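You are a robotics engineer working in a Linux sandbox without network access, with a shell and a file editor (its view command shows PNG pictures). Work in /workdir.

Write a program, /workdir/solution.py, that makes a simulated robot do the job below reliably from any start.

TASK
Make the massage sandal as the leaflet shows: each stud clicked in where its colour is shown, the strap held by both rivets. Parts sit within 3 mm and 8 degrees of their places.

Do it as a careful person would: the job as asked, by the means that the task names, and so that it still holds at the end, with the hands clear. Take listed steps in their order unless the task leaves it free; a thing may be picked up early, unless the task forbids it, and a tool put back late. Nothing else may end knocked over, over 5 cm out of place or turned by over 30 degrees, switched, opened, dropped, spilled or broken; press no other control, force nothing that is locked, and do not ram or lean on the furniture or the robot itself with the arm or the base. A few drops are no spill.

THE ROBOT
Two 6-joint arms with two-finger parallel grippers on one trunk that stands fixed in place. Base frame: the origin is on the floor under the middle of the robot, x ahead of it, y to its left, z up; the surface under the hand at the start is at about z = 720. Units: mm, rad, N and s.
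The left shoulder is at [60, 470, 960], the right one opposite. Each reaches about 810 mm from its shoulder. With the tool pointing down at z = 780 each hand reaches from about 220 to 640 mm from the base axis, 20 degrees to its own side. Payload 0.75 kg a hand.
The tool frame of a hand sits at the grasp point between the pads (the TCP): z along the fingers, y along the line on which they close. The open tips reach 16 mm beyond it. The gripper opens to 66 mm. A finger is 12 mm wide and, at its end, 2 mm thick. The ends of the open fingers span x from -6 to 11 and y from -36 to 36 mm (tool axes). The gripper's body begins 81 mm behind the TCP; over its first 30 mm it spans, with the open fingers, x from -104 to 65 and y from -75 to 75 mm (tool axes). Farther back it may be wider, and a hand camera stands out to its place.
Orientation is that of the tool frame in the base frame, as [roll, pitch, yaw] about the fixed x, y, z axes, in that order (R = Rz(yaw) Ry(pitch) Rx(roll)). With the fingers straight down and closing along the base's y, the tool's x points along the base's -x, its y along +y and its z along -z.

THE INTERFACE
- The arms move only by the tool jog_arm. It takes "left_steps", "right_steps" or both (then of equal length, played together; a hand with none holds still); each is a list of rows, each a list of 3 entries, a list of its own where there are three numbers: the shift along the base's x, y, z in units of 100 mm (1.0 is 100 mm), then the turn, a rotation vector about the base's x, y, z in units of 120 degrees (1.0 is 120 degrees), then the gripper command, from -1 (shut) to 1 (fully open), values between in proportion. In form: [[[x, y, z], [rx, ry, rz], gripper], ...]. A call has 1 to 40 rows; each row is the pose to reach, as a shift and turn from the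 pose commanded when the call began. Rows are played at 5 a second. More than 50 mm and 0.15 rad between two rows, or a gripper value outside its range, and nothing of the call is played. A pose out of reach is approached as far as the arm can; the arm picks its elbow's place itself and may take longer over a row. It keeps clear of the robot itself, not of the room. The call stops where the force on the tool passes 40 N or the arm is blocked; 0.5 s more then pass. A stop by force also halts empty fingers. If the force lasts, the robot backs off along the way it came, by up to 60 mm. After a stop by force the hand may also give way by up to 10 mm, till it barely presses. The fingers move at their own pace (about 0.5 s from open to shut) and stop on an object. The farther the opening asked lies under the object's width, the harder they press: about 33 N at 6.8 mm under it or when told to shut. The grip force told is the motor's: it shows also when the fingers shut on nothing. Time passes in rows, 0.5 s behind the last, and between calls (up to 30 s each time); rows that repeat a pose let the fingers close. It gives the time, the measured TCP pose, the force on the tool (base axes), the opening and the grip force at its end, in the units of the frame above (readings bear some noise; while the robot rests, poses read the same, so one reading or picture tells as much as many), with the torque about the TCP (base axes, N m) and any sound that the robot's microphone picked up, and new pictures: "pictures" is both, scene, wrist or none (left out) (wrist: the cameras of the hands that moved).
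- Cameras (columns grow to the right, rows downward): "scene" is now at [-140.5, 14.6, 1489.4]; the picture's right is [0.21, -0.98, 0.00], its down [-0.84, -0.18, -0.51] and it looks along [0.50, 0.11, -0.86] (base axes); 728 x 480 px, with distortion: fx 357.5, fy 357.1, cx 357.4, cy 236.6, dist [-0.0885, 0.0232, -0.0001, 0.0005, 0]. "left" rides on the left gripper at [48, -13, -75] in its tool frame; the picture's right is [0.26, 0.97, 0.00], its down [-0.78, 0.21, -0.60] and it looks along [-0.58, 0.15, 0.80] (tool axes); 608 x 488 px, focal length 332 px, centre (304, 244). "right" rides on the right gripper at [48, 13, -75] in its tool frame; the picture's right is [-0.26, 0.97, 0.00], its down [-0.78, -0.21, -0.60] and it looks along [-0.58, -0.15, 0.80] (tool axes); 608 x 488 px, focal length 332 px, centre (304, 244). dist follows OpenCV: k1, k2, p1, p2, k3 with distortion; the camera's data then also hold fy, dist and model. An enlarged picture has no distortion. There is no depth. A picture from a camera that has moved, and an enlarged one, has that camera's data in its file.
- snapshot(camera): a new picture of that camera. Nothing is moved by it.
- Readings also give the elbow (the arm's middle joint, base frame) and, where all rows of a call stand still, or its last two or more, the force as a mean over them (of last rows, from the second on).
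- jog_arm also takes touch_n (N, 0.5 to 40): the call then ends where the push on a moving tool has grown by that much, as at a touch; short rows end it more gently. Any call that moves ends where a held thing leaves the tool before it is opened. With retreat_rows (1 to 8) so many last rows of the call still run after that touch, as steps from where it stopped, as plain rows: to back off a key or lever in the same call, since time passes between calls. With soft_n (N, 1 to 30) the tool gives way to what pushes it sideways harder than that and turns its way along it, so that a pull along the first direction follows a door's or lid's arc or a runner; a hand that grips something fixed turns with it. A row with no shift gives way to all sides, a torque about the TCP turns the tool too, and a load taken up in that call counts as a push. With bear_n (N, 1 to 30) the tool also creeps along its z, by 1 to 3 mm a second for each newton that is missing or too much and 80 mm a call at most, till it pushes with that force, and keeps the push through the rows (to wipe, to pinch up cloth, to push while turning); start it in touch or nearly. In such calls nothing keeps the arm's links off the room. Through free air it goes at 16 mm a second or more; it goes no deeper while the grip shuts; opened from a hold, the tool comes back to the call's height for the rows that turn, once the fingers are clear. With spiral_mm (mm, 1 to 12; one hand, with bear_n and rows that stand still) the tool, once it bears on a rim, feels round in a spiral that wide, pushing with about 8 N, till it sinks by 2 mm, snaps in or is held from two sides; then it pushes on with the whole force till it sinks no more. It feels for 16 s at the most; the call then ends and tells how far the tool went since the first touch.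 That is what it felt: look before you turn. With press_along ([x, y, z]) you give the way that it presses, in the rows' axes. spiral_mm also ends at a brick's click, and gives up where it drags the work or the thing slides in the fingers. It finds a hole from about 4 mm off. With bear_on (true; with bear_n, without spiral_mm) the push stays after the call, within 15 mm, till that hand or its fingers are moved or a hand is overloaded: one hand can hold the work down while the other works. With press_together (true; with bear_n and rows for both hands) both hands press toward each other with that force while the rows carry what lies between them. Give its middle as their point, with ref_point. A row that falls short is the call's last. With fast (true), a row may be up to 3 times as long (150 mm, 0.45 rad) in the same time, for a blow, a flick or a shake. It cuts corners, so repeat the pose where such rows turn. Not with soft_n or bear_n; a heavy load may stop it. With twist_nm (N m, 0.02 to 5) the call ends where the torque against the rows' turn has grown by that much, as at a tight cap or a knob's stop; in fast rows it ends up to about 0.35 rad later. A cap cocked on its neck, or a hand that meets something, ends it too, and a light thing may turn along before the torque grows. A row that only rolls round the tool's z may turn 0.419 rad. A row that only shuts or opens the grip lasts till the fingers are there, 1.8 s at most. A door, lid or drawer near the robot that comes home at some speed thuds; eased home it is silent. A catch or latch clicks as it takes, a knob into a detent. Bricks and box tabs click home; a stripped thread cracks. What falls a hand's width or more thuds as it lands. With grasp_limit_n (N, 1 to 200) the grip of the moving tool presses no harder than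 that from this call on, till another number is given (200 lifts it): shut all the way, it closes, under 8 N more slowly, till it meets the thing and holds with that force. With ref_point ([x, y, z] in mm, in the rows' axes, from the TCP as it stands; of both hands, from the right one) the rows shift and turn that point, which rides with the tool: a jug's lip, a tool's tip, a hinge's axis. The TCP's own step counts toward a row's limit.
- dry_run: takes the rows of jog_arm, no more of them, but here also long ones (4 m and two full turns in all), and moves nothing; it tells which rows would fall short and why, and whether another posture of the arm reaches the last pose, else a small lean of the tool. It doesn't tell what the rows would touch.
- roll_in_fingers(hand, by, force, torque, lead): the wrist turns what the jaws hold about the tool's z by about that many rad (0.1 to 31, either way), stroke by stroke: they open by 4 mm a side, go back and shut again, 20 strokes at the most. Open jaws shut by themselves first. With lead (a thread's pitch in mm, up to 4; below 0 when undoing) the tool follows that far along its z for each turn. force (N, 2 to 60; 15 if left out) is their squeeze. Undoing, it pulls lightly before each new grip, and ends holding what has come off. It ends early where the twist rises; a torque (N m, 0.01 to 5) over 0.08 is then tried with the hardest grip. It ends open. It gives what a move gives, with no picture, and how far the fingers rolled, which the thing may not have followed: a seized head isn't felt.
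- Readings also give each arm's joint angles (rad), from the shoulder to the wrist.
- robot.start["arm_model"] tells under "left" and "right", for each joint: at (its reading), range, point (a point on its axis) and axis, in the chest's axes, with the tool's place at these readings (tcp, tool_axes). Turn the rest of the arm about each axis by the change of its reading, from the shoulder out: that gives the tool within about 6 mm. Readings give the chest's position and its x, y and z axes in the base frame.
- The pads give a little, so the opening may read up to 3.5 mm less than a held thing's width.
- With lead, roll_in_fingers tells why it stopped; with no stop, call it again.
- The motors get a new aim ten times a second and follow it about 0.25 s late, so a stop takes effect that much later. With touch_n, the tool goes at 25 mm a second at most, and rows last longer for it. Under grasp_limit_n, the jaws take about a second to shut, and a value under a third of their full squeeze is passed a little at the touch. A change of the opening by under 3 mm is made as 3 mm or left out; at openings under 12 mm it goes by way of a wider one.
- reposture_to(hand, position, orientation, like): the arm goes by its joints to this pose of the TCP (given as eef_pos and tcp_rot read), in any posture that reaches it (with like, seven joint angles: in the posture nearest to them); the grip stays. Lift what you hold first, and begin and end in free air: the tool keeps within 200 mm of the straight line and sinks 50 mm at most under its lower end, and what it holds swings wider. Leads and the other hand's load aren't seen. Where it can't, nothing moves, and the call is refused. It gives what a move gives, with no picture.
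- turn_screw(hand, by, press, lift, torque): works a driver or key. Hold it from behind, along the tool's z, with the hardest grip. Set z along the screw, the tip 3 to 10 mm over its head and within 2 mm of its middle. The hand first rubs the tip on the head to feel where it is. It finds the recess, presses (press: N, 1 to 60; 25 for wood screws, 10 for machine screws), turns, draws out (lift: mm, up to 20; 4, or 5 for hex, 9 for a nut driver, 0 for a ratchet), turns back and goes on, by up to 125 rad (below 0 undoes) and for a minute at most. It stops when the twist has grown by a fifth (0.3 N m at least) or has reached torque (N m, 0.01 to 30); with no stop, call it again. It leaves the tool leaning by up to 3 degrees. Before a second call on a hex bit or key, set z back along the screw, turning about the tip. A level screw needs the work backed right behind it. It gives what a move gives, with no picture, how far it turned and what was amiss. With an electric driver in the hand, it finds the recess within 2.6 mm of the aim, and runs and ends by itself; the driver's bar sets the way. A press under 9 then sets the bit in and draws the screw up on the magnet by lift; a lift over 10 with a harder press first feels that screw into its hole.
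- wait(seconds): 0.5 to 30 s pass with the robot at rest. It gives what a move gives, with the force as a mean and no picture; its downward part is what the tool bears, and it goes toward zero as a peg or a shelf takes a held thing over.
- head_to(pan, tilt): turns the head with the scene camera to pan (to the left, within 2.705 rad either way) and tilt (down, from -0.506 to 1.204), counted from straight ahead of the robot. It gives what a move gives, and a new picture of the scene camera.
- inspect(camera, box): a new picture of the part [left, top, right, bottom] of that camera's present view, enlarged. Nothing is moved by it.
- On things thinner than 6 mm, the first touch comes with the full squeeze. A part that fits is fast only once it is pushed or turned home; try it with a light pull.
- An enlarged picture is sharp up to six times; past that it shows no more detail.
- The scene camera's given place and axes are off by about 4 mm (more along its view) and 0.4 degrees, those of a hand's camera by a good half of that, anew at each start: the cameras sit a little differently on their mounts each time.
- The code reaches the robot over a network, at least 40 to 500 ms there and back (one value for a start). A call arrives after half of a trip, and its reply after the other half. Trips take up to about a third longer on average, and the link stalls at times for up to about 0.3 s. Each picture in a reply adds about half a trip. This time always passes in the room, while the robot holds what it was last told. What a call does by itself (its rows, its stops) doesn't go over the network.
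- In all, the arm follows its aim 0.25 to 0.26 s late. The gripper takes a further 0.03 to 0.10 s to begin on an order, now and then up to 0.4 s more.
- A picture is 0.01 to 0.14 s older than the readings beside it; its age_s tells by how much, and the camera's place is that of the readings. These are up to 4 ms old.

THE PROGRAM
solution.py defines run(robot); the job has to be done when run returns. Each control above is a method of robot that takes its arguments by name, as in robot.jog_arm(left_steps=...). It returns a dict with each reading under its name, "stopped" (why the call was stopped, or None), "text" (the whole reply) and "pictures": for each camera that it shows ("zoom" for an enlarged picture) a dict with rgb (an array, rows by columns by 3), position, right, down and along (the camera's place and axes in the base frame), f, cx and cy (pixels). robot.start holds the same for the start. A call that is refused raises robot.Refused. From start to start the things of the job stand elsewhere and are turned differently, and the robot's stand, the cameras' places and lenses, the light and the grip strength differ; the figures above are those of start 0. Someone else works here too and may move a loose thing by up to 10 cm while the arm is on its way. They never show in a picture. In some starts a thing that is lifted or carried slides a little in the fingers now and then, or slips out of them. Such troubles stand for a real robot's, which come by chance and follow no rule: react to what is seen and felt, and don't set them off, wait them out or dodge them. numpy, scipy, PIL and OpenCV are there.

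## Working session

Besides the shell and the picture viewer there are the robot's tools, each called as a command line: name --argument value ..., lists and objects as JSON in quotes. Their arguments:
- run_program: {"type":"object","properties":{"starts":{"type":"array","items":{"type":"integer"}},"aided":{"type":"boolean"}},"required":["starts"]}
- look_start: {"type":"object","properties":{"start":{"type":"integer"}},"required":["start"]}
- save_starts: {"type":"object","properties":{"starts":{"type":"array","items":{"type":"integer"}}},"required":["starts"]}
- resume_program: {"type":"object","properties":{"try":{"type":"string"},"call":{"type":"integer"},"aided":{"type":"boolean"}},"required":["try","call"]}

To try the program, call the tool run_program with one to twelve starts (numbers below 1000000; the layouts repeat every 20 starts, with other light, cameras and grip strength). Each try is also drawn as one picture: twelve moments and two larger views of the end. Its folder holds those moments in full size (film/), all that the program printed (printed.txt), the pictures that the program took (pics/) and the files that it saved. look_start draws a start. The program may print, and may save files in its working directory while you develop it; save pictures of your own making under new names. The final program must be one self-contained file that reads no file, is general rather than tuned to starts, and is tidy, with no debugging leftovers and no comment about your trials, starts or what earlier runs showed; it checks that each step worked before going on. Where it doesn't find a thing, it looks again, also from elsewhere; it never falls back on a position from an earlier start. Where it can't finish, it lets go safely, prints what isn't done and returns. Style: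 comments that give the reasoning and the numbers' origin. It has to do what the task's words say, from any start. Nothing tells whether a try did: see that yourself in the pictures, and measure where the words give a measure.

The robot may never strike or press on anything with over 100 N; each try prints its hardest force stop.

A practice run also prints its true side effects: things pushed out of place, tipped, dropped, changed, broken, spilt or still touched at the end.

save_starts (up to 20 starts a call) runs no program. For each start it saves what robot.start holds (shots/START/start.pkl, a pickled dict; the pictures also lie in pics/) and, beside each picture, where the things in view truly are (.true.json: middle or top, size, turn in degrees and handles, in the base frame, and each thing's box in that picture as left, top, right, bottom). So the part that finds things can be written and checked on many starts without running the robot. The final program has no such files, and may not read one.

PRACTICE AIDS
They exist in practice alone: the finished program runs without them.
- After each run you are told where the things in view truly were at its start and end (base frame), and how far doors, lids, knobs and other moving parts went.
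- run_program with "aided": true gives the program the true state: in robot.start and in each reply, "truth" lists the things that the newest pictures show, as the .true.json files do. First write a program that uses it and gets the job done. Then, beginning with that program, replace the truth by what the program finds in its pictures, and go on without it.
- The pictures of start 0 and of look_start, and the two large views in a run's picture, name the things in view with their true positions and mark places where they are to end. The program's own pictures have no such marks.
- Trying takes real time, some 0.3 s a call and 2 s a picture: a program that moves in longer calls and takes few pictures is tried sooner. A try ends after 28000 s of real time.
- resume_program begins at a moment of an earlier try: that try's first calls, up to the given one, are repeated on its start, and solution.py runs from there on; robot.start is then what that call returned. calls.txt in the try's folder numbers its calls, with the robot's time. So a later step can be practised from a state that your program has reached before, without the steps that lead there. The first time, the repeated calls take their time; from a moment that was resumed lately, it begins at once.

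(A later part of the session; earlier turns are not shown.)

```bash
cd /workdir && ls && wc -l src/*.py && cat src/c_arm.py
```

```text
__pycache__
dev.py
ed.py
exp
lay.py
lib.py
m.py
mk.sh
mont.py
pics
rs.sh
runs
shots
sm.sh
solution.py
src
src_old
start0
t_b1.py
t_b2.py
t_body.py
t_cl.py
t_fing.py
t_fr.py
t_fr2.py
t_fr3.py
t_fr4.py
t_fr5.py
t_gap.py
t_hold.py
t_id.py
t_id2.py
t_id3.py
t_kp.py
t_out.py
t_plan.py
t_plan2.py
t_plan3.py
t_plan4.py
t_pnp.py
t_prof.py
t_riv.py
t_s1.py
t_s10.py
t_s11.py
t_s12.py
t_s2.py
t_s3.py
t_s4.py
t_s5.py
t_s6.py
t_s7.py
t_s8.py
t_s9.py
t_strap.py
t_w2.py
t_world.py
t_x.py
v
    85 src/a_geom.py
   111 src/a_kit.py
   496 src/b_vision.py
   355 src/c_arm.py
   357 src/d_world.py
   384 src/e_plan.py
   434 src/f_skills.py
   194 src/g_main.py
    66 src/z_dev.py
  2482 total


# ---------------------------------------------------------------- the arm
# Link lengths and joint ranges are those of robot.start['arm_model']. The left arm
# mirrors the right one. Joints: waist, shoulder, elbow, forearm roll, wrist, hand roll.
UPPER_ARM, FOREARM, HAND, CRANK = 305.9, 300.0, 199.8, 0.1974
# The ranges less a margin for sag. The wrist stays bent one way, because near
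# straight the two rolls line up and the arm cannot follow a pose.
LOWEST = np.array([-2.9, -1.7, 0.55, -2.85, 0.38, -2.9])
HIGHEST = np.array([2.9, 1.17, 3.0, 2.85, 2.1, 2.9])
# A joint follows only once its aim leads it by about this much (rad), and it yields
# to a load with this stiffness (N m per rad). Both show in the arm's readings.
FRICTION_BAND = np.array([0.0013, 0.016, 0.0042, 0.0012, 0.0015, 0.0015])
STIFFNESS = np.array([500.0, 130.0, 1600.0, 55.0, 100.0, 20.0])
TIP = np.array([2.8, 0.0, 16.0])        # middle of the fingers' ends in the tool frame
TIP_HALF = 4.6                          # half of their width there
FULL_OPENING = 66.0
STILL = (np.zeros(3), np.zeros(3))      # a row that holds the pose


def finger_section(z):
    """A finger is a wedge: its least x, greatest x and thickness at this z of the tool frame."""
    share = min((16 - z) / 61, 1.15)
    return -1.8 - 22.2 * share, 7.4 + 19.6 * share, 2 + 26 * share


def finger_hull(side, opening):
    return np.concatenate([box((low, high), side * (opening / 2 + np.array([0, thick])), (z,))
                           for z in (16, -45) for low, high, thick in [finger_section(z)]])


@functools.lru_cache(None)
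def hand_points(side, opening):
    """Points on the hand's lower surface in the tool frame, and their distance from the tips."""
    points = []
    for z in (16.5, 13, 9, 5, 0, -5, -11, -17, -25, -35, -45, -58, -70):
        low, high, thick = finger_section(z)
        ys = opening / 2 + np.linspace(0, thick, int(thick / 10) + 2)
        points.append(box(np.linspace(low, high, int((high - low) / 12) + 2), np.r_[ys, -ys], (z,)))
    points += [box(np.linspace(-20, 27, 4), np.linspace(-75, 75, 11), (-81,)),              # the rail
               box((35, 50, 65), np.linspace(-18, 18, 4) - 13 * side, (-81, -95, -110)),    # the camera
               box((-104, -85, -65, -45), (-21, -7, 7, 21), (-94,)),                        # its counterpart
               box((-113,), (-21, -7, 7, 21), (-120,))]
    points = np.concatenate(points)
    return points, norm((points - TIP)[:, ::2])


# The robot keeps this clear of itself: the hand with open fingers, and the wrist.
HAND_HULL = np.r_[hand_points(0, FULL_OPENING)[0], box((-38, 38), (-28, 28), range(-205, -120, 20))]


class Link:
    """The robot and its newest reply."""

    def __init__(self, robot):
        self.robot, self.last, self.clicks = robot, dict(robot.start), 0

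    def call(self, control, **arguments):
        CALLS[0] += 1  #DEV
        try:
            reply = getattr(self.robot, control)(**arguments)
        except self.robot.Refused as refusal:
            raise Failed('%s was refused: %s' % (control, refusal)) from None
        # A picture of an earlier moment must not pass for a new one.
        self.last = {**self.last, 'pictures': {}, 'stopped': None, **reply}
        self.clicks += any('heard' in line and 'snap' in line for line in reply['text'].splitlines())
        if 'heard' in reply['text']: log('    HEARD', [l for l in reply['text'].splitlines() if 'heard' in l])  #DEV
        return reply


class Arm:
    """One arm: its kinematics, its camera, and moves that allow for joint friction.

    The readings are off by millimetres and degrees. Whenever the hand camera sees a
    thing of known pose, offset and twist are set so that poses agree with that thing."""

    def __init__(self, link, name):
        self.link, self.name = link, name
        self.side = 1 if name == 'left' else -1
        self.shoulder = np.array(link.last['arm_model'][name]['point'][1]) + link.last['chest position']
        self.opening = FULL_OPENING
        self.lead = np.zeros(6)         # where in its friction band each joint is
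        self.mount = np.zeros(3)        # how far the camera sits off its given place
        self.offset, self.twist, self.offsets = np.zeros(3), np.eye(3), [np.zeros(3)]
        self.lens = None                # a view in the tool frame, to aim enlarged pictures by
        self.kind = self.load = None    # what it holds, and that thing's pose in the tool frame
        self.width = 0.0                # the opening that the grip settled at
        self.parked = self.calibrated = False

    # -------------------------------------------------------- kinematics
    def read(self, what):
        return self.link.last[self.name + '_' + what]

    def reading(self):
        return np.array(self.read('eef_pos')), Rotation.from_euler('xyz', self.read('tcp_rot')).as_matrix()

    def pose(self):
        position, axes = self.reading()
        return position - self.offset, self.twist @ axes

    def forward(self, q):
        waist = rz(-self.side * q[0])
        forearm = waist @ ry(q[1] + q[2])
        axes = forearm @ rz(-self.side * q[3]) @ ry(q[4]) @ rz(-self.side * q[5])
        return (self.shoulder + UPPER_ARM * (waist @ ry(q[1] + CRANK))[:, 2]
                + FOREARM * forearm[:, 2] + HAND * axes[:, 2]), axes

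    def inverse(self, position, axes):
        wrist = position - HAND * axes[:, 2] - self.shoulder
        cosine = (wrist @ wrist - UPPER_ARM ** 2 - FOREARM ** 2) / (2 * UPPER_ARM * FOREARM)
        bend, azimuth = np.arccos(min(max(cosine, -1), 1)), azimuth_of(wrist)
        upper = (np.arctan2(np.hypot(*wrist[:2]), wrist[2])
                 - np.arctan2(FOREARM * np.sin(bend), UPPER_ARM + FOREARM * np.cos(bend)))
        m = (rz(azimuth) @ ry(upper + bend)).T @ axes
        return np.array([-self.side * azimuth, upper - CRANK, bend + CRANK,
                         -self.side * np.arctan2(m[1, 2], m[0, 2]), np.arctan2(np.hypot(*m[:2, 2]), m[2, 2]),
                         -self.side * np.arctan2(m[2, 1], -m[2, 0])])

    def joints(self):
        return self.inverse(*self.reading())

    def joints_for(self, position, axes):
        return self.inverse(position + self.offset, self.twist.T @ axes)

    def slack(self, position, axes):
        """How far (rad) the joints stay inside their ranges at this pose."""
        q = self.joints_for(position, axes)
        return min((q - LOWEST).min(), (HIGHEST - q).min())

    def bulk(self, opening):
        """Points of the hand and of what it holds, in the tool frame."""
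        return np.concatenate([hand_points(self.side, round(opening))[0]]
                              + [piece.at(*self.load)[::3] for piece in pieces_of(self.kind)])

    def meets_plinth(self, q, margin):
        """Whether the hand is within margin (mm) of the plinth at these joint angles."""
        position, axes = self.forward(q)
        points = position + HAND_HULL @ axes.T
        return np.any((points[:, 0] < PLINTH_FRONT + margin) & (points[:, 2] < PLINTH_TOP + margin))

    def correct(self, seen, true, rotation=np.eye(3)):
        """Makes a point that was seen at one place be at the other, and turns the tool's pose."""
        position = self.pose()[0]
        offset = self.offset + position + rotation @ (seen - position) - true
        if norm(offset - np.median(self.offsets, 0)) > 32:
            raise Failed('it is not where it was')
        self.offset, self.twist = offset, rotation @ self.twist

    def forget_correction(self):
        """A correction holds for one posture. Its usual part, the scene camera's error, stays."""
        if norm(self.offset - np.median(self.offsets, 0)) > 0:
            self.offsets.append(self.offset)
        self.offset, self.twist = np.median(self.offsets, 0), np.eye(3)

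    # -------------------------------------------------------- moves
    def jog(self, rows, pictures='none', **options):
        """Plays rows of (shift, turn) from the pose commanded so far. Returns why it stopped, if so."""
        grip = float(np.clip(2 * self.opening / FULL_OPENING - 1, -1, 1))
        steps = [[(shift / 100).tolist(), (rotation / (2 * np.pi / 3)).tolist(), grip] for shift, rotation in rows]
        self.parked = False
        stopped = self.link.call('jog_arm', pictures=pictures, **{self.name + '_steps': steps}, **options)['stopped']
        if stopped: log('    STOPPED', stopped[:200])  #DEV
        if 'short' in self.link.last['text']: log('    SHORT', [l for l in self.link.last['text'].splitlines() if 'short' in l])  #DEV
        if self.kind and self.read('grip_width') < self.width * 0.6:
            self.kind = None
            raise Failed('it slipped out of the %s hand' % self.name)
        return stopped

    def play(self, aims, pace=35.0, hold=1, **options):
        """Moves the command along these joint angles, at most pace mm and 0.13 rad a row."""
        poses = [self.forward(aims[0])]
        for a, b in zip(aims, aims[1:]):
            count = 1
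            while True:
                part = [self.forward(a + (b - a) * k / count) for k in range(count + 1)]
                longest = max(max(norm(p[0] - n[0]) / pace, norm(turn_vector(n[1] @ p[1].T)) / 0.13)
                              for p, n in zip(part, part[1:]))
                if longest <= 1:
                    break
                count = max(count + 1, int(count * longest))
            poses += part[1:]
        poses += poses[-1:] * hold
        for k in range(0, len(poses) - 1, 40):
            origin, axes = poses[k]
            stopped = self.jog([(p - origin, turn_vector(a @ axes.T)) for p, a in poses[k + 1:k + 41]],
                               **(options if k + 41 >= len(poses) else dict(options, pictures='none')))
            if stopped:
                return stopped

    def follow(self, path, **options):
        """Goes through these joint angles; a joint that reverses is given its friction band twice."""
        start = self.joints()
        aims, lead, last = [start], self.lead, start
        for q in path:
            moved = np.abs(q - last) > 0.0015
            lead, last = np.where(moved, np.sign(q - last) * FRICTION_BAND, lead), np.where(moved, q, last)
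            aims.append(q + lead - self.lead)
        stopped = self.play(aims, **options)
        went = self.joints() - start
        JLOG.write(json.dumps([self.name, CALLS[0], options.get('pace', 35), len(path)] + [np.round(x, 5).tolist() for x in (start, path[-1] - start, aims[-1] - start, went, self.lead, self.read('force'), self.read('torque'))]) + '\n'); JLOG.flush()  #DEV
        stuck = np.clip(self.lead + aims[-1] - start - went, -FRICTION_BAND, FRICTION_BAND)
        self.lead = np.where((np.abs(went) > 0.004) | (len(path) > 1), lead, stuck)
        if stopped:
            raise Failed('the %s arm was stopped: %s' % (self.name, stopped[:90]))

    def line(self, position, axes=None, **options):
        """Goes straight to a pose."""
        here, now = self.pose()
        swing = np.zeros(3) if axes is None else turn_vector(axes @ now.T)
        count = int(max(norm(position - here) / 30, norm(swing) / 0.12)) + 1
        path = np.array([self.joints_for(here + (position - here) * k / count, turn(swing * k / count) @ now)
                         for k in range(count + 1)])
        if (np.any(path[1:] < np.minimum(LOWEST - 0.2, path[0] - 0.01)) or np.any(path[1:] > HIGHEST + 0.2)
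                or np.abs(np.diff(path, axis=0)).max() > 1):
            log('    cannot', path[0], path[-1])  #DEV
            raise Failed('the %s arm cannot go that way' % self.name)
        self.follow(path[1:], **options)

    def place_of(self, point):
        """Where a point of the tool frame is."""
        position, axes = self.pose()
        return position + axes @ point

    def bring(self, point, target, axes, tolerance, **options):
        """Brings a point of the tool frame to the target, in as many moves as friction makes needed."""
        self.line(target - axes @ point, axes, **options)
        for _ in range(3):
            miss = target - self.place_of(point)
            log('      miss', miss, self.read('force'))  #DEV
            if norm(miss * (1, 1, 0.6)) < tolerance:
                break
            # Friction alone reads as up to 15 N. More than that is something in the way.
            if self.read('force')[2] > 15 and miss[2] < 0:
                self.jog([(UP * 3, np.zeros(3))] * 2)
                break
            self.line(self.pose()[0] + miss, **options)

    def rise(self, height):
        """Goes straight up; where the joints cannot do that, the shoulder alone lifts the arm."""
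        position, axes = self.pose()
        if self.slack(position + UP * height, axes) > -0.15:
            self.line(position + UP * height, pace=20)
        else:
            self.follow([self.joints() - np.eye(6)[1] * height / norm((position - self.shoulder)[:2])], pace=20)

    def set_opening(self, opening, **options):
        self.opening = opening
        self.jog([STILL] * 2, **options)

    def let_go(self, gap):
        """Opens by this much on each side."""
        self.kind = None
        self.set_opening(min(self.read('grip_width') + 2 + 2 * gap, FULL_OPENING))

    def bear(self, force, seconds):
        """Creeps down till it bears with this force."""
        self.jog([STILL] * int(5 * seconds), bear_n=force, press_along=[0, 0, -1])
        self.lead[1] = FRICTION_BAND[1]

    def feel(self):
        """Feels round for a hole with what it holds, and lets that sink in."""
        self.jog([STILL] * 5, bear_n=8, spiral_mm=3, press_along=[0, 0, -1])
        self.lead = np.zeros(6)

    def press(self, force):
        """Pushes down till it hears a click or reads this force, and lets off again.

        A command that just lies lower would also push outward, nearly as hard, because
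        the shoulder is soft and the elbow stiff. So each joint's aim is led by just
        the torque that an upright force needs."""
        start, clicks, top = self.joints(), self.link.clicks, self.pose()[0][2]
        levers = np.array([self.forward(start + d)[0][2] - self.forward(start)[0][2] for d in np.eye(6) * 1e-4]) * 10
        asked = 0.0
        while asked < 2 * force and self.link.clicks == clicks and self.pose()[0][2] > top - 25:
            more = min(7.0, force - self.read('force')[2])
            if more < 1.5 or self.meets_plinth(start - levers / STIFFNESS * (asked + more), 3):
                break
            if self.play([start - levers / STIFFNESS * n for n in (asked, asked + more)], pace=3):
                return self.link.clicks > clicks        # the robot has let off by itself
            asked += more
            state(self, 'press %.0f' % asked)  #DEV
        self.play([start - levers / STIFFNESS * n for n in (asked, 0)], pace=8)
        state(self, 'let off')  #DEV
        return self.link.clicks > clicks

    # -------------------------------------------------------- the camera
    def view(self, picture):
        position, axes = self.pose()
        view = View(picture, *self.reading())
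        view.origin, view.axes = position + axes @ (view.origin + self.mount), axes @ view.axes
        return view

    def look(self):
        pictures = self.link.last['pictures']
        if self.name not in pictures:
            pictures = self.link.call('snapshot', camera=self.name)['pictures']
        return self.view(pictures[self.name])

    def look_at(self, point, width):
        """An enlarged view that is width mm wide round a point."""
        position, axes = self.pose()
        part = self.lens.zoom_box(axes.T @ (point - position) - self.mount, width)
        return self.view(self.link.call('inspect', camera=self.name, box=part)['pictures']['zoom'])

    def fingers(self, sides=(-1, 1)):
        position, axes = self.pose()
        return [position + finger_hull(side, self.read('grip_width')) @ axes.T for side in sides]

    def held(self):
        """The pose of what it holds."""
        return self.place_of(self.load[0]), self.pose()[1] @ self.load[1]

    def set_held(self, pose):
        position, axes = self.pose()
        self.load = axes.T @ (pose[0] - position), axes.T @ pose[1]

    def calibrate(self):
        """Finds how the camera sits on its mount from three edges of each open fingertip."""
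        view = self.lens = View(self.link.call('snapshot', camera=self.name)['pictures'][self.name], *self.reading())
        y = self.read('grip_width') / 2
        edges = np.array([[(x, s * (y + d), z) for x, d, z in edge] for s in (-1, 1) for edge in (
            ((7.37, 3.76, 15.92), (9.77, 9.16, 3.92)), ((-1.83, 0, 15.92), (7.37, 0, 15.92)),
            ((-1.83, 0, 15.92), (-7.38, 1.65, 0.92)))])
        inside = np.array([(TIP[0], s * (y + 2), 5) for s in (-1, 1) for _ in range(3)])
        light = np.log(cv2.GaussianBlur(view.rgb.mean(2), (0, 0), 0.7) + 25)

        def lines(shift):
            ends = view.project(edges - shift)
            outward = (ends[:, 1] - ends[:, 0])[:, ::-1] * [1, -1]
            outward *= np.sign((outward * (ends.mean(1) - view.project(inside - shift))).sum(1))[:, None]
            return ends, outward / norm(outward)[:, None]

        shift = np.zeros(3)
        for reach in (22, 12, 6, 3):
            ends, outward = lines(shift)
            along = ends[:, :1] + (ends[:, 1:] - ends[:, :1]) * np.linspace(0.15, 0.9, 10)[:, None]
            steps = np.arange(-reach, reach, 0.25)
            pixels = along[:, :, None] + outward[:, None, None] * steps[:, None]
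            rise = np.gradient(view.sample(pixels.reshape(60, -1, 2), light), axis=1)
            rise = cv2.blur(rise, (5, 1)).reshape(6, 10, -1)
            found = along + outward[:, None] * steps[rise.argmax(2)][..., None]
            clear = rise.max(2) > 0.015
            if clear.sum() < 30:
                return False

            def residuals(x):
                ends, outward = lines(x)
                return ((found - ends[:, :1]) * outward[:, None]).sum(2)[clear] / 0.4

            shift, r = solve(residuals, shift, np.full(3, 2.5))
        log('calibrate', self.name, shift, (np.abs(r) < 2).sum())  #DEV
        if (np.abs(r) < 2).sum() < 42:
            return False
        self.mount = shift
        return True
```

```bash
cd /workdir && cat src/a_geom.py src/a_kit.py src/f_skills.py
```

```text
"""Assembles the massage sandal of the leaflet: ten studs, the strap, two rivets."""
import collections
import functools
import itertools

import cv2
import numpy as np
from scipy.spatial.transform import Rotation

# ---------------------------------------------------------------- geometry
UP = np.array([0.0, 0.0, 1.0])
DOWN = np.diag([-1.0, 1.0, -1.0])


def norm(v):
    return np.linalg.norm(v, axis=-1)


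def unit(v):
    return np.asarray(v, float) / norm(v)


def wrap(angle):
    return (angle + np.pi) % (2 * np.pi) - np.pi


def turn(vector):
    return cv2.Rodrigues(np.asarray(vector, float))[0]


def turn_vector(matrix):
    return Rotation.from_matrix(matrix).as_rotvec()


def turn_onto(a, b):
    """The shortest turn that takes direction a to direction b."""
    axis = np.cross(a, b)
    return turn(axis * np.arctan2(norm(axis), a @ b) / (norm(axis) + 1e-12))


def rz(a):
    c, s = np.cos(a), np.sin(a)
    return np.array([[c, -s, 0], [s, c, 0], [0, 0, 1]])


def ry(a):
    c, s = np.cos(a), np.sin(a)
    return np.array([[c, 0, s], [0, 1, 0], [-s, 0, c]])


def heading(azimuth):
    return np.array([np.cos(azimuth), np.sin(azimuth), 0.0])


def azimuth_of(v):
    return np.arctan2(v[1], v[0])


def angle_between(a, b):
    return np.arctan2(norm(np.cross(a, b)), a @ b)


def axes_along(axis):
    """Some axes whose z is this axis."""
    first = unit(np.cross(axis, np.eye(3)[np.argmin(np.abs(axis))]))
    return np.c_[first, np.cross(axis, first), axis]


def lean(azimuth, tilt):
    """Tool axes with level jaws: pointing down, tilted toward the azimuth.

    A tilt above 0 lowers the hand camera's side, one below 0 raises it."""
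    return rz(azimuth) @ ry(-tilt) @ DOWN


def box(xs, ys, zs):
    return np.array(list(itertools.product(xs, ys, zs)), float)


CIRCLE = np.array([heading(a) for a in np.linspace(0, 2 * np.pi, 36, endpoint=False)])


class Failed(Exception):
    """A step did not work; the caller looks again and tries anew."""



# ---------------------------------------------------------------- the kit (mm)
# Sole frame: u from heel to toe, v to the left, origin in the middle of its top.
# Places and sizes are measured in enlarged pictures of the parts; the colours are
# those of step 2 of the leaflet.
STUD_HOLES = [((-112, 2), 'red'), ((-80, 20), 'yellow'), ((-80, -17), 'blue'),
              ((-45, 18), 'red'), ((-43, -19), 'yellow'), ((-4, -1), 'blue'),
              ((35, 0), 'yellow'), ((81, 26), 'red'), ((79, -16), 'yellow'), ((112, 8), 'blue')]
RIVET_HOLES = [((-6, 39), 'brass'), ((-6, -39), 'brass')]
PEG_HOLES = [((18, 39), None), ((52, 39), None), ((18, -39), None), ((52, -39), None)]
HOLES = np.array([(u, v, 0.0) for (u, v), _ in STUD_HOLES + RIVET_HOLES + PEG_HOLES])
KINDS = [kind for _, kind in STUD_HOLES + RIVET_HOLES + PEG_HOLES]
HOLE_RADII = np.array([3.0 if kind else 3.5 for kind in KINDS])
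PIN = 2.78      # radius of a stem
STUDS, RIVETS, PEGS = range(10), range(10, 12), range(12, 16)
SOLE_WIDTHS = [(-139, -3, 7), (-131, -21, 25), (-121, -31, 34), (-105, -37, 40), (-70, -40, 41),
               (-35, -43, 43), (-10, -47, 46), (15, -50, 51), (40, -52, 54), (60, -50, 56),
               (80, -47, 55), (100, -39, 51), (116, -27, 44), (127, -15, 36), (135, 3, 20)]
SOLE_EDGE = np.array([(u, right, 0.0) for u, right, _ in SOLE_WIDTHS]
                     + [(u, left, 0.0) for u, _, left in SOLE_WIDTHS[::-1]])
TABLE, BOARD, RACK, SOLE = 720.0, 730.0, 745.0, 754.0     # heights of the tops
# Board frame: x away from the robot, y to its left, origin in the middle at z = 0.
BOARD_HALF = np.array([140.0, 320.0])
RACKS = [box((-58, 78), (y - 43, y + 43), (BOARD, RACK)) for y in (-235, 235)]
RACK_HOLES = box((-40, 10, 60), (-260, -210, 210, 260), (RACK,))
# The back of the bench is full of other things: their x and y ranges and their height.
CLUTTER = [((125, 500), (-1200, -450), 25), ((155, 500), (-1200, -325), 100),
           ((170, 500), (355, 1200), 100), ((290, 500), (-1200, 1200), 100)]

# The arms stand on a plinth that ends at this x and z of the base frame (as dry_run tells).
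PLINTH_FRONT, PLINTH_TOP = 177.0, 830.0

# How each colour stands out from wood and grey, as weights on log R, log G and log B.
TINTS = {'red': (1.0, -1.4, 0.4), 'yellow': (-0.9, 2.0, -1.1), 'brass': (-0.9, 2.0, -1.1),
         'blue': (-0.6, 0.0, 0.6), 'dark': (-0.5, -0.3, 0.0)}


class Piece:
    """A convex piece of a thing, or the rim of a hole in it, as points in its frame."""

    def __init__(self, points, colour, solid=True):
        self.points, self.colour, self.solid = points, colour, solid

    def at(self, position, axes):
        return position + self.points @ axes.T


class Shape:
    """A stud or rivet. The origin is the middle of the head's underside; z runs along the stem."""

    wall = 8.0      # the head is a cylinder this high under an elliptic dome

    def __init__(self, colour, radius, dome, stem, thick=PIN):
        self.radius, self.height, self.stem = radius, self.wall + dome, stem
        head = [(0, radius - 0.5), (-0.5, radius)] + [
            (-self.wall - dome * np.sin(t), radius * np.cos(t)) for t in np.linspace(0, 1.55, 9)]
        pin = [(0, thick), (stem - 1.5, thick), (stem, thick - 1)]
        self.pieces = [Piece(np.concatenate([CIRCLE * r + UP * z for z, r in rings]), colour)
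                       for rings in (head, pin)]
        # The surface as rings of points about 1 mm apart, with their normals and areas.
        corners = np.array(head[::-1] + pin + [(stem, 0)])
        rings = np.array([np.r_[a + (b - a) * share, (b - a) / count] for a, b in zip(corners, corners[1:])
                          for count in [int(norm(b - a)) + 1] for share in (np.arange(count) + 0.5) / count])
        self.skin = np.concatenate([CIRCLE * r + UP * z for z, r, _, _ in rings])
        self.normals = np.concatenate([(CIRCLE * dz - UP * dr) / np.hypot(dz, dr) for _, _, dz, dr in rings])
        self.areas = np.repeat(rings[:, 1] * norm(rings[:, 2:]), len(CIRCLE))
        self.on_pin = self.skin[:, 2] > 0

    def at(self, centre, axis):
        axes = axes_along(axis)
        return [piece.at(centre, axes) for piece in self.pieces]

    def rest_height(self, axis):
        """How high the origin is over a level surface that the stud rests on."""
        return -min(points[:, 2].min() for points in self.at(np.zeros(3), axis))


SHAPES = {kind: Shape(kind, *sizes) for kind, sizes in [
    ('red', (10, 5, 9)), ('yellow', (8, 4, 9)), ('blue', (6.5, 3.25, 9)), ('brass', (6, 1.0, 13.1, 2.66))]}

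# Strap frame: the sole's, when the strap sits in its place. It is an arch on two flat
# feet. Each foot has two pegs below and ends toward the heel in a lug with a hole.
FOOT, PEG = 3.0, 7.0        # thickness of a foot, length of a peg
BAND = (10.0, 59.0)         # u of the arch's edges
SLOPE = 0.2                 # its top falls toward the toe by this much a mm


def arch(u, angles, depth=0.0):
    """Points across the arch, at this depth under its stitches."""
    side, rise = np.sign(np.cos(angles)) * np.abs(np.cos(angles)) ** 0.8, np.abs(np.sin(angles)) ** 0.8
    return np.c_[np.full(len(angles), u), (45.45 - depth) * side, FOOT + 0.7 + (57.2 - SLOPE * u - depth) * rise]


def strap_pieces():
    edges = np.array([arch(u, np.linspace(0, np.pi, 17), depth) for u in BAND for depth in (0.5, 3.5)])
    band = [edges[:, k:k + 2].reshape(-1, 3) for k in range(16)]
    feet = [np.concatenate([middle + CIRCLE[::3] * 6 for middle in box(us, (v,), (0, FOOT))])
            for v in (39, -39) for us in ((-8.7, 4), (4, 53))]
    pegs = [HOLES[k] + np.r_[CIRCLE[::3] * 3, CIRCLE[::3] * 2.6 - UP * PEG] for k in PEGS]
    return [Piece(points, 'dark') for points in band + feet + pegs]


STRAP = strap_pieces()
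STRAP_MIDDLE = np.array([30.0, 0.0, 25.0])
# Each of its two seams has 40 stitches; a stitch spans 0.8 of one of the arch's 44 sections.
STITCHES = np.array([sum(arch(u, (np.arange(2, 42) + end) * np.pi / 44) for end in (0.1, 0.9)) / 2 for u in (13.5, 55.4)])


def pieces_of(kind):
    return [] if kind is None else STRAP if kind == 'strap' else SHAPES[kind].pieces


# ---------------------------------------------------------------- skills
class Hands:
    """What the arms can do with the kit. A skill that does not work raises Failed."""

    def __init__(self, robot):
        self.link = Link(robot)
        self.arms = [Arm(self.link, name) for name in ('left', 'right')]
        self.world = World(self.link)
        self.failures = 0       # since the last step that worked
        self.silent = set()     # holes whose part was pressed on without a click

    def planner(self, *without, doubt=0):
        for arm in self.arms:
            arm.forget_correction()
        return Planner(self.world, self.arms, without, self.failures + doubt)

    # -------------------------------------------------------- getting about
    def park(self, arm):
        """Beside its own shoulder a hand hides nothing from the scene camera or the other hand.

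        With a load it waits low over the bench instead, so that nothing can slip to the floor."""
        if not arm.parked:
            place = (400.0, 620 * arm.side, 870) if arm.kind else (230.0, 640 * arm.side, 1000)
            goal = arm.inverse(np.array(place), lean(0.8 * arm.side, 0))
            arm.follow([goal] if self.world.sole is None else self.planner().route(arm, goal))
            arm.parked = True

    def travel(self, arm, position, axes, planner):
        for other in self.arms:
            if other is not arm:
                self.park(other)
        arm.forget_correction()
        arm.follow(planner.route(arm, arm.joints_for(position, axes)))
        log('    arrived', arm.name, arm.pose()[0] - position, np.degrees(turn_vector(arm.pose()[1] @ axes.T)))  #DEV
        if norm(arm.pose()[0] - position) > 10:
            arm.line(position, axes)

    def retreat(self, arm):
        """After a failure: lets go of what is not to be carried, and rises."""
        if not arm.parked:
            if not arm.kind and arm.opening == 0:
                arm.let_go(4)
            if arm.pose()[0][2] < SOLE + 130:
                arm.rise(45)

    def set_down_here(self, arm):
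        """The last resort for a load: at the waiting place the bench is bare."""
        self.park(arm)
        position, axes = arm.pose()
        arm.line(position + UP * (TABLE + 15 - (position + arm.bulk(arm.width) @ axes.T)[:, 2].min()))
        arm.bear(3, 4)
        arm.let_go(8)
        arm.rise(45)

    # -------------------------------------------------------- looking with a hand
    def blob_of(self, arm, part):
        """The patch in the hand's camera that is nearest to where a part should be."""
        point, width = part.middle, 110
        for _ in range(2):
            view = arm.look_at(point, width)
            blobs = find_blobs(view, part.kind, view.scale(point), arm.fingers())
            if not blobs:
                dump('noblob', view)  #DEV
                width = 170
                continue
            blob = min(blobs, key=lambda b: norm(b.middle - view.project(point)))
            if view.inside(blob.rim, 3).all():
                return blob
            point = view.origin + view.ray(blob.middle) * view.depth(point)
        raise Failed('a %s part is not where it was' % part.kind)

    def examine(self, part):
        """Looks at a part from above to learn what it is and how it rests."""
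        world, planner = self.world, self.planner(doubt=part.failures)
        cost, arm, position, axes = planner.viewpoint(part.middle, 100, [a for a in self.arms if not a.kind])
        if cost == np.inf:
            raise Failed('a %s part is out of reach' % part.kind)
        arm.opening = 40
        self.travel(arm, position, axes, planner)
        blob = self.blob_of(arm, part)
        # Seen from straight above, brass may be as bright as plastic; then size and shape decide.
        fits = [(*blob.identify(kind, resting_axes(), blob.view.depth(part.middle), 20), kind)
                for kind in SHAPES if TINTS[kind] == TINTS[part.kind]]
        flaw, centre, axis, part.kind = min(fits, key=lambda fit: fit[0] + 0.3 * (fit[3] != blob.kind(part.kind)))
        log('    kinds', [(f[3], round(float(f[0]), 2)) for f in fits], blob.kind(part.kind))  #DEV
        dump('examine %s %.2f' % (part.kind, flaw), blob.view, part.shape.at(centre, axis))  #DEV
        if flaw > 2.5:
            raise Failed('what looked like a %s part is none' % part.kind)
        if abs(axis[2]) > 0.95 or abs(axis[2]) < 0.2:
            axis = unit(axis * ((0, 0, 1) if abs(axis[2]) > 0.5 else (1, 1, 0)))
        level = world.level_under(part.middle, blob.on_wood())
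        sunk = level > BOARD and axis[2] == -1
        part.rest(axis, level, part.shape.stem * sunk)
        log('examine', part.kind, flaw, part.centre, axis, level, 'seen-off', centre - part.centre, truth(self.link, part.kind, part.centre))  #DEV
        for k in world.open_holes(part.kind) if sunk else ():
            if norm((world.on_sole(HOLES[k]) - part.centre)[:2]) < 8 and (k in STUDS or world.strap_seated):
                world.parts.remove(part)
                world.filled.add(k)

    def sight_part(self, arm, part, first):
        """Corrects the arm's pose by a part, and the part's heading by what is seen."""
        shape, centre, axis = part.shape, part.centre, part.axis
        if first:
            blob = self.blob_of(arm, part)
            view, centre = blob.view, blob.align(shape, axis, blob.view.depth(part.middle), 12)
            centre, axis = blob.fit(shape, centre, axis, 4, 0.06)
        else:
            view = arm.look_at(part.middle, 55)
        (centre, axes), shown, good = trace([view], shape.pieces, (centre, axes_along(axis)), centre,
                                            np.r_[np.full(3, 4 if first else 1.5), 0.04, 0.04, 1e-3],
                                            arm.fingers(), (2.5, 1.5, 0.8, 0.4, 0.3))
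        dump('part', view, arm.fingers())  #DEV
        log('    part', centre - part.centre, axes[:, 2], shown, good)  #DEV
        if shown.sum() < 30 and not first:      # the fingers hide it
            return
        if good.sum() < max(0.25 * shown.sum(), 15):
            raise Failed('the %s part does not look as it should' % part.kind)
        arm.correct(centre - axes[:, 2] * 4, part.centre - part.axis * 4)
        if abs(part.axis[2]) < 0.95:
            part.axis = rz(azimuth_of(axes[:, 2]) - azimuth_of(part.axis)) @ part.axis

    def sight_held(self, arm, view=None):
        """Finds how a part sits in the fingers. They centre it, but it may slide and swing."""
        shape, (centre, axes) = SHAPES[arm.kind], arm.held()
        view = view or arm.look_at(centre + axes[:, 2] * 2, 50)
        tool = arm.pose()[1]
        near = arm.fingers([-arm.side])
        fits = []
        for swing in (0, 0.25, -0.25, 0.5, -0.5):
            angle = hold_angle(tool, axes[:, 2]) + swing
< truncated lines 329-338 >
...  held', arm.load[0], np.degrees(hold_angle(tool, pose[1][:, 2])), arm.load[1][1, 2], shown, good, len(fits))  #DEV
        if good.sum() < 0.25 * shown.sum():
            raise Failed('the %s part in the hand does not look as it should' % arm.kind)

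    def sight_sole(self, arm, local, first, close=None):
        """Corrects the arm's pose by the holes and studs round a point of the sole."""
        world, point, view = self.world, self.world.on_sole(local), arm.look()
        marks, pieces = world.marks()
        hidden = arm.fingers() + [piece.at(*arm.held()) for piece in pieces_of(arm.kind)]
        pose, spread = world.sole, (1.5, 1.5, 1.5, 0.015, 0.015, 0.015)
        if first:
            spots = find_spots(view, 2 * int(7 * view.scale(point)) + 1, hidden)
            pose, seen = match_spots(view, spots, marks, pose, point, (8, 8, 8, 0.05, 0.05, 0.05))
            log('    spots', len(spots), seen)  #DEV
            if len(seen) < 3:
                dump('nosole', view, dots=spots)  #DEV
                raise Failed('the sole is not where it was')
        pose, shown, good = trace([view] + [close] * bool(close), pieces, pose, pose[0] + pose[1] @ local, spread,
                                  hidden, (2, 1.2, 0.6, 0.4))
        dump('sole', view, hidden[:2])  #DEV
        log('    sole', pose[0] + pose[1] @ local - point, np.degrees(turn_vector(pose[1] @ world.sole[1].T)), shown.sum(), good.sum())  #DEV
        if good.sum() < max(0.4 * shown.sum(), 25):
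            raise Failed('the sole does not look as it should')
        arm.correct(pose[0] + pose[1] @ local, point, world.sole[1] @ pose[1].T)

    def come_over_sole(self, arm, local, position, axes, planner):
        """Goes to hover over a pose of the tool, by way of a place that has a good view of the sole."""
        lookout, above = planner.lookout(arm, position, axes), planner.ground.hover(arm, position, axes, arm.width)
        self.travel(arm, lookout, axes, planner)
        self.sight_sole(arm, local, True)
        if norm(lookout - above) > 10:
            arm.line(np.r_[above[:2], max(above[2], lookout[2])], axes)

    # -------------------------------------------------------- studs and rivets
    def grip(self, part, grasp, planner):
        """Comes down over a part, looking as it goes, and shuts the fingers on it."""
        arm, axes, point, planned = grasp.arm, grasp.axes, grasp.point, part.axis
        arm.opening = grasp.opening
        self.travel(arm, planner.ground.hover(arm, part.centre - axes @ point, axes, arm.opening), axes, planner)
        self.sight_part(arm, part, True)
        for height in (14, 0, 0, 0):
            aligned = rz(azimuth_of(part.axis) - azimuth_of(planned)) @ axes
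            arm.bring(point, part.centre + UP * height, aligned, 3 if height else 0.8, pace=15)
            self.sight_part(arm, part, False)
            miss = aligned.T @ (part.centre - arm.place_of(point))
            log('    grip miss', miss)  #DEV
            if norm(miss * (1, 0.5, 0.8)) < 1.1:
                break
        if norm(miss * (1, 0.5, 0.8)) > 3:
            raise Failed('the fingers do not get round a %s part' % part.kind)
        arm.set_held((part.centre, axes_along(part.axis)))
        arm.set_opening(0)
        arm.width = arm.read('grip_width')
        state(arm, 'shut')  #DEV
        # The pads give, so the opening reads up to 3.5 mm less than the part is wide.
        if not -4 < arm.width - grasp.width < 1.5:
            raise Failed('the fingers missed a %s part' % part.kind)

    def pick(self, part, grasp):
        arm = grasp.arm
        try:
            self.grip(part, grasp, self.planner(part))
        finally:
            self.world.parts.remove(part)       # whatever came of it, it may have moved
        arm.kind = part.kind
        arm.rise(45)
        if held_to_set_in(arm):
            self.sight_held(arm)

    def lay(self, arm, position, axes):
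        """Lays the part in the hand down on the board."""
        self.travel(arm, position + UP * 45, axes, self.planner())
        arm.bring(np.zeros(3), position + UP * 8, axes, 3, pace=15)
        arm.bear(3, 2.4)
        state(arm, 'laid %.1f' % (arm.pose()[0] - position)[2])  #DEV
        arm.let_go(4)
        arm.rise(45)

    def set_in(self, arm, k, azimuth):
        """Puts the part in the hand into hole k and presses it home."""
        world, shape, planner = self.world, SHAPES[arm.kind], self.planner()
        mouth, clicks = world.on_sole(world.seat(k)), self.link.clicks

        def tip():
            return arm.load[0] + arm.load[1][:, 2] * shape.stem

        def upright():
            axes = lean(azimuth, hold_angle(np.eye(3), arm.load[1][:, 2]))
            return turn_onto(axes @ arm.load[1][:, 2], -UP) @ axes

        def sight(height):
            close = arm.look_at(mouth + UP * (height / 2 + 5), 50 + height)
            self.sight_held(arm, close)
            self.sight_sole(arm, world.seat(k), False, close)
            dump('close', close)  #DEV
            log('    tip', arm.place_of(tip()) - mouth, arm.held()[1][:, 2])  #DEV
            return norm((arm.place_of(tip()) - mouth)[:2])

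        def depth():
            return mouth[2] - arm.place_of(tip())[2]

        self.come_over_sole(arm, world.seat(k), mouth - upright() @ tip(), upright(), planner)
        for _ in range(3):
            arm.bring(tip(), mouth + UP * 13, upright(), 3, pace=15)
            sight(13)
            for _ in range(3):
                arm.bring(tip(), mouth + UP * 3, upright(), 0.6, pace=8)
                if sight(3) < 0.9:
                    break
            for _ in range(2):
                arm.line(arm.pose()[0] + mouth - UP * 4.5 - arm.place_of(tip()), pace=3)
                state(arm, 'stroke %.1f %s' % (depth(), np.round(arm.place_of(tip()) - mouth, 1)[:2]))  #DEV
                if depth() > -0.5:      # else friction held it back before it touched
                    break
            if depth() < 3:
                arm.bear(3, 1.2)
                state(arm, 'bear %.1f' % depth())  #DEV
            if depth() < 3:
                dump('before', arm.look_at(mouth, 50))  #DEV
                arm.feel()
                state(arm, 'felt %.1f %s' % (depth(), np.round(arm.place_of(tip()) - mouth, 1)[:2]))  #DEV
                dump('felt', arm.look_at(mouth, 50))  #DEV
            if depth() > 3:
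                break
            dump('missed', arm.look_at(mouth, 50))  #DEV
        else:
            raise Failed('the %s part does not go into its hole' % arm.kind)
        kind, arm.kind = arm.kind, None         # from here on it stays in the sole
        world.filled.add(k)
        if depth() < shape.stem - 2.5:
            arm.line(arm.pose()[0] - UP * (shape.stem - 1.5 - depth()), pace=3)
        arm.bear(3, 0.8)
        state(arm, 'seated %.1f' % depth())  #DEV
        # The head slides in the fingers at about 22 N, which reads as 26.
        if self.link.clicks > clicks or arm.press(26):
            world.clicked.add(k)
        log('SET', kind, k, k in world.clicked, depth(), truth(self.link, kind, mouth))  #DEV
        arm.let_go(3)
        arm.rise(45)

    def press_home(self, k):
        """Presses on the dome of a part that stands in hole k, with the fingers shut."""
        world, planner = self.world, self.planner(k)
        local = world.seat(k) + UP * (SHAPES[KINDS[k]].height + 1)
        top = world.on_sole(local)
        cost, arm, point, axes = planner.pressing(top)
        if cost == np.inf:
            raise Failed('a %s part cannot be pressed home' % KINDS[k])
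        arm.opening = arm.width = 0
        self.come_over_sole(arm, local, top - axes @ point, axes, planner)
        for height in (14, 3):
            arm.bring(point, top + UP * height, axes, height / 4, pace=15)
            self.sight_sole(arm, local, False, arm.look_at(top, 60))
        arm.bring(point, top + UP * 2, axes, 0.8, pace=8)
        clicks = self.link.clicks
        arm.bear(3, 1.2)
        state(arm, 'dome %.1f' % (arm.place_of(point) - top)[2])  #DEV
        # Push fits take up to 25 N; a call stops by itself at 40 N.
        if self.link.clicks > clicks or arm.press(36):
            world.clicked.add(k)
            self.silent.discard(k)
        elif k in self.silent:      # pressed twice with all the force there is, so it may well be home
            world.clicked.add(k)
        else:
            self.silent.add(k)
        log('PRESSED', k, k in world.clicked, k in self.silent, truth(self.link, KINDS[k], top))  #DEV
        arm.rise(45)
        if k not in world.clicked:
            raise Failed('a %s part did not click' % KINDS[k])

    def tow(self, k, grasp, pulls):
        """Draws the sole along by the stud in hole k, and looks after each pull how it has followed."""
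        world, arm = self.world, grasp.arm
        self.grip(world.seated_part(k), grasp, self.planner(k))
        heights, level, blind = world.heights(['sole']), arm.pose()[0][2], 0
        for _ in range(8):
            pulls = [pull for pull in pulls if abs(pull) > 4]
            if not pulls:
                break
            pull = pulls[0] * min(1, 70 / abs(pulls[0]))
            arm.line(np.r_[arm.pose()[0][:2] + (pull.real, pull.imag), level - 1], pace=8)
            state(arm, 'pulled %s' % np.round(pulls))  #DEV
            pin, yaw = np.r_[arm.held()[0][:2], SOLE], azimuth_of(world.sole[1][:, 0])
            for step in [complex(*(pin - world.on_sole(HOLES[k]))[:2]) / 4] * 4:
                yaw = trail(yaw, complex(*HOLES[k, :2]), step, np.mean(GYRATION))
            try:
                world.fit_sole(HOLES[k], pin, (yaw, yaw - 0.2, yaw + 0.2), 4, 2)
            except Failed:      # the arm hides the sole; its law has to do, but not twice
                world.sole, blind = (pin - rz(yaw) @ HOLES[k], rz(yaw)), blind + 1
            log('    towed', np.degrees([yaw, azimuth_of(world.sole[1][:, 0])]), blind)  #DEV
            guess = [pull for pull in [pulls[0] - pull] + pulls[1:] if abs(pull) > 4]
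            gain, pulls = plan_tow(world, self.arms, k, grasp, heights, (guess + [0] * 3)[:3])
            if gain < 0.5 or blind > 1:
                break
        if arm.pose()[0][2] > level + 2:        # it has lifted this end of the sole
            arm.bear(2, 1.2)
        arm.let_go(4)
        arm.rise(45)

    # -------------------------------------------------------- the strap
    def sight_strap(self, arm, pose, first):
        """The strap's pose as the hand's camera sees it."""
        view = arm.look_at(pose[0] + pose[1] @ STRAP_MIDDLE, 190 if first else 140)
        spread = np.array((9, 9, 9, 0.08, 0.08, 0.1) if first else (3, 3, 3, 0.06, 0.04, 0.04))
        # The search settles in the wrong place now and then, so it begins from several poses.
        pivot = pose[0] + pose[1] @ (np.mean(BAND), 0, 25)
        poses = [shifted(pose, pivot, spread * x) for x in np.r_[np.zeros((1, 6)), np.eye(6)[2:4], -np.eye(6)[2:4]] * 0.6]
        if first:       # the scene camera may have taken front for back
            poses += [shifted(p, pivot, np.array([0, 0, 0, 0, 0, np.pi])) for p in poses]
        seen, score = max((match_stitches(view, p, spread, arm.fingers()) for p in poses), key=lambda m: m[1])
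        dump('strap %.0f' % score, view, arm.fingers())  #DEV
        log('    strap', score, seen[0] + seen[1] @ STRAP_MIDDLE - pose[0] - pose[1] @ STRAP_MIDDLE, np.degrees(turn_vector(pose[1].T @ seen[1])))  #DEV
        if score < 11:
            raise Failed('the strap is not where it was')
        return seen

    def pick_strap(self, arm, load):
        world, planner = self.world, self.planner('strap')
        arm.opening = FULL_OPENING
        position, axes = tool_for(world.strap, load)
        self.travel(arm, position + UP * 50, axes, planner)
        for height in (18, 0, None):
            seen = self.sight_strap(arm, world.strap, height == 18)
            middle = world.strap[0] + world.strap[1] @ STRAP_MIDDLE
            arm.correct(seen[0] + seen[1] @ STRAP_MIDDLE, middle)
            flipped = seen[1][:, 0] @ world.strap[1][:, 0] < 0
            world.strap = middle - seen[1] @ STRAP_MIDDLE, seen[1]
            if flipped:
                raise Failed('the strap stands the other way round')
            position, axes = tool_for(world.strap, load)
            if height is not None:
                arm.bring(np.zeros(3), position + UP * height, axes, 4 if height else 2, pace=15)
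        arm.set_held(world.strap)
        arm.set_opening(0)
        arm.width = arm.read('grip_width')
        state(arm, 'shut')  #DEV
        if not -5 < arm.width - np.ptp(BAND) < 3:
            raise Failed('the fingers missed the strap')
        arm.kind = 'strap'
        arm.rise(25)
        arm.set_held(self.sight_strap(arm, arm.held(), False))
        log('    load', arm.load[0] - load[0], np.degrees(turn_vector(load[1].T @ arm.load[1])))  #DEV

    def put_strap(self, arm, pose):
        """Stands the strap on the table."""
        position, axes = tool_for(pose, arm.load)
        self.travel(arm, position + UP * 40, axes, self.planner('strap'))
        arm.bring(np.zeros(3), position + UP * 6, axes, 3, pace=15)
        arm.bear(3, 2)
        state(arm, 'stood')  #DEV
        self.world.strap = arm.held()
        arm.let_go(8)
        arm.rise(45)

    def seat_strap(self, arm):
        """Sets the strap's four pegs into their holes."""
        world, planner = self.world, self.planner('strap')
        middle = HOLES[PEGS].mean(0)

        def tips():
            position, axes = arm.held()
            return position + (HOLES[PEGS] - UP * PEG) @ axes.T - world.on_sole(HOLES[PEGS])

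        def bring(height, tolerance):
            arm.bring(arm.load[0] + arm.load[1] @ middle, world.on_sole(middle) + UP * (PEG + height),
                      tool_for(world.sole, arm.load)[1], tolerance, pace=10)
            arm.set_held(self.sight_strap(arm, arm.held(), False))
            self.sight_sole(arm, middle, False)
            log('    tips', tips())  #DEV

        self.come_over_sole(arm, middle, *tool_for(world.sole, arm.load), planner)
        for _ in range(4):
            bring(14, 3)
            for _ in range(4):
                bring(4, 0.7)
                if norm(tips()[:, :2]).max() < 1.1:
                    break
            arm.line(arm.pose()[0] - UP * 5 - tips().mean(0), pace=3)
            state(arm, 'stroke %s' % np.round(tips()[:, 2], 1))  #DEV
            arm.bear(4, 1.6)
            state(arm, 'bear %s' % np.round(tips()[:, 2], 1))  #DEV
            arm.set_held(self.sight_strap(arm, arm.held(), False))
            self.sight_sole(arm, middle, False)
            log('    tips', tips())  #DEV
            if tips()[:, 2].max() < -2.5:
                break
        else:
            raise Failed('the pegs of the strap do not go into their holes')
        arm.kind = None
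        arm.press(18)
        arm.let_go(8)
        world.strap = world.sole
        arm.rise(50)
```

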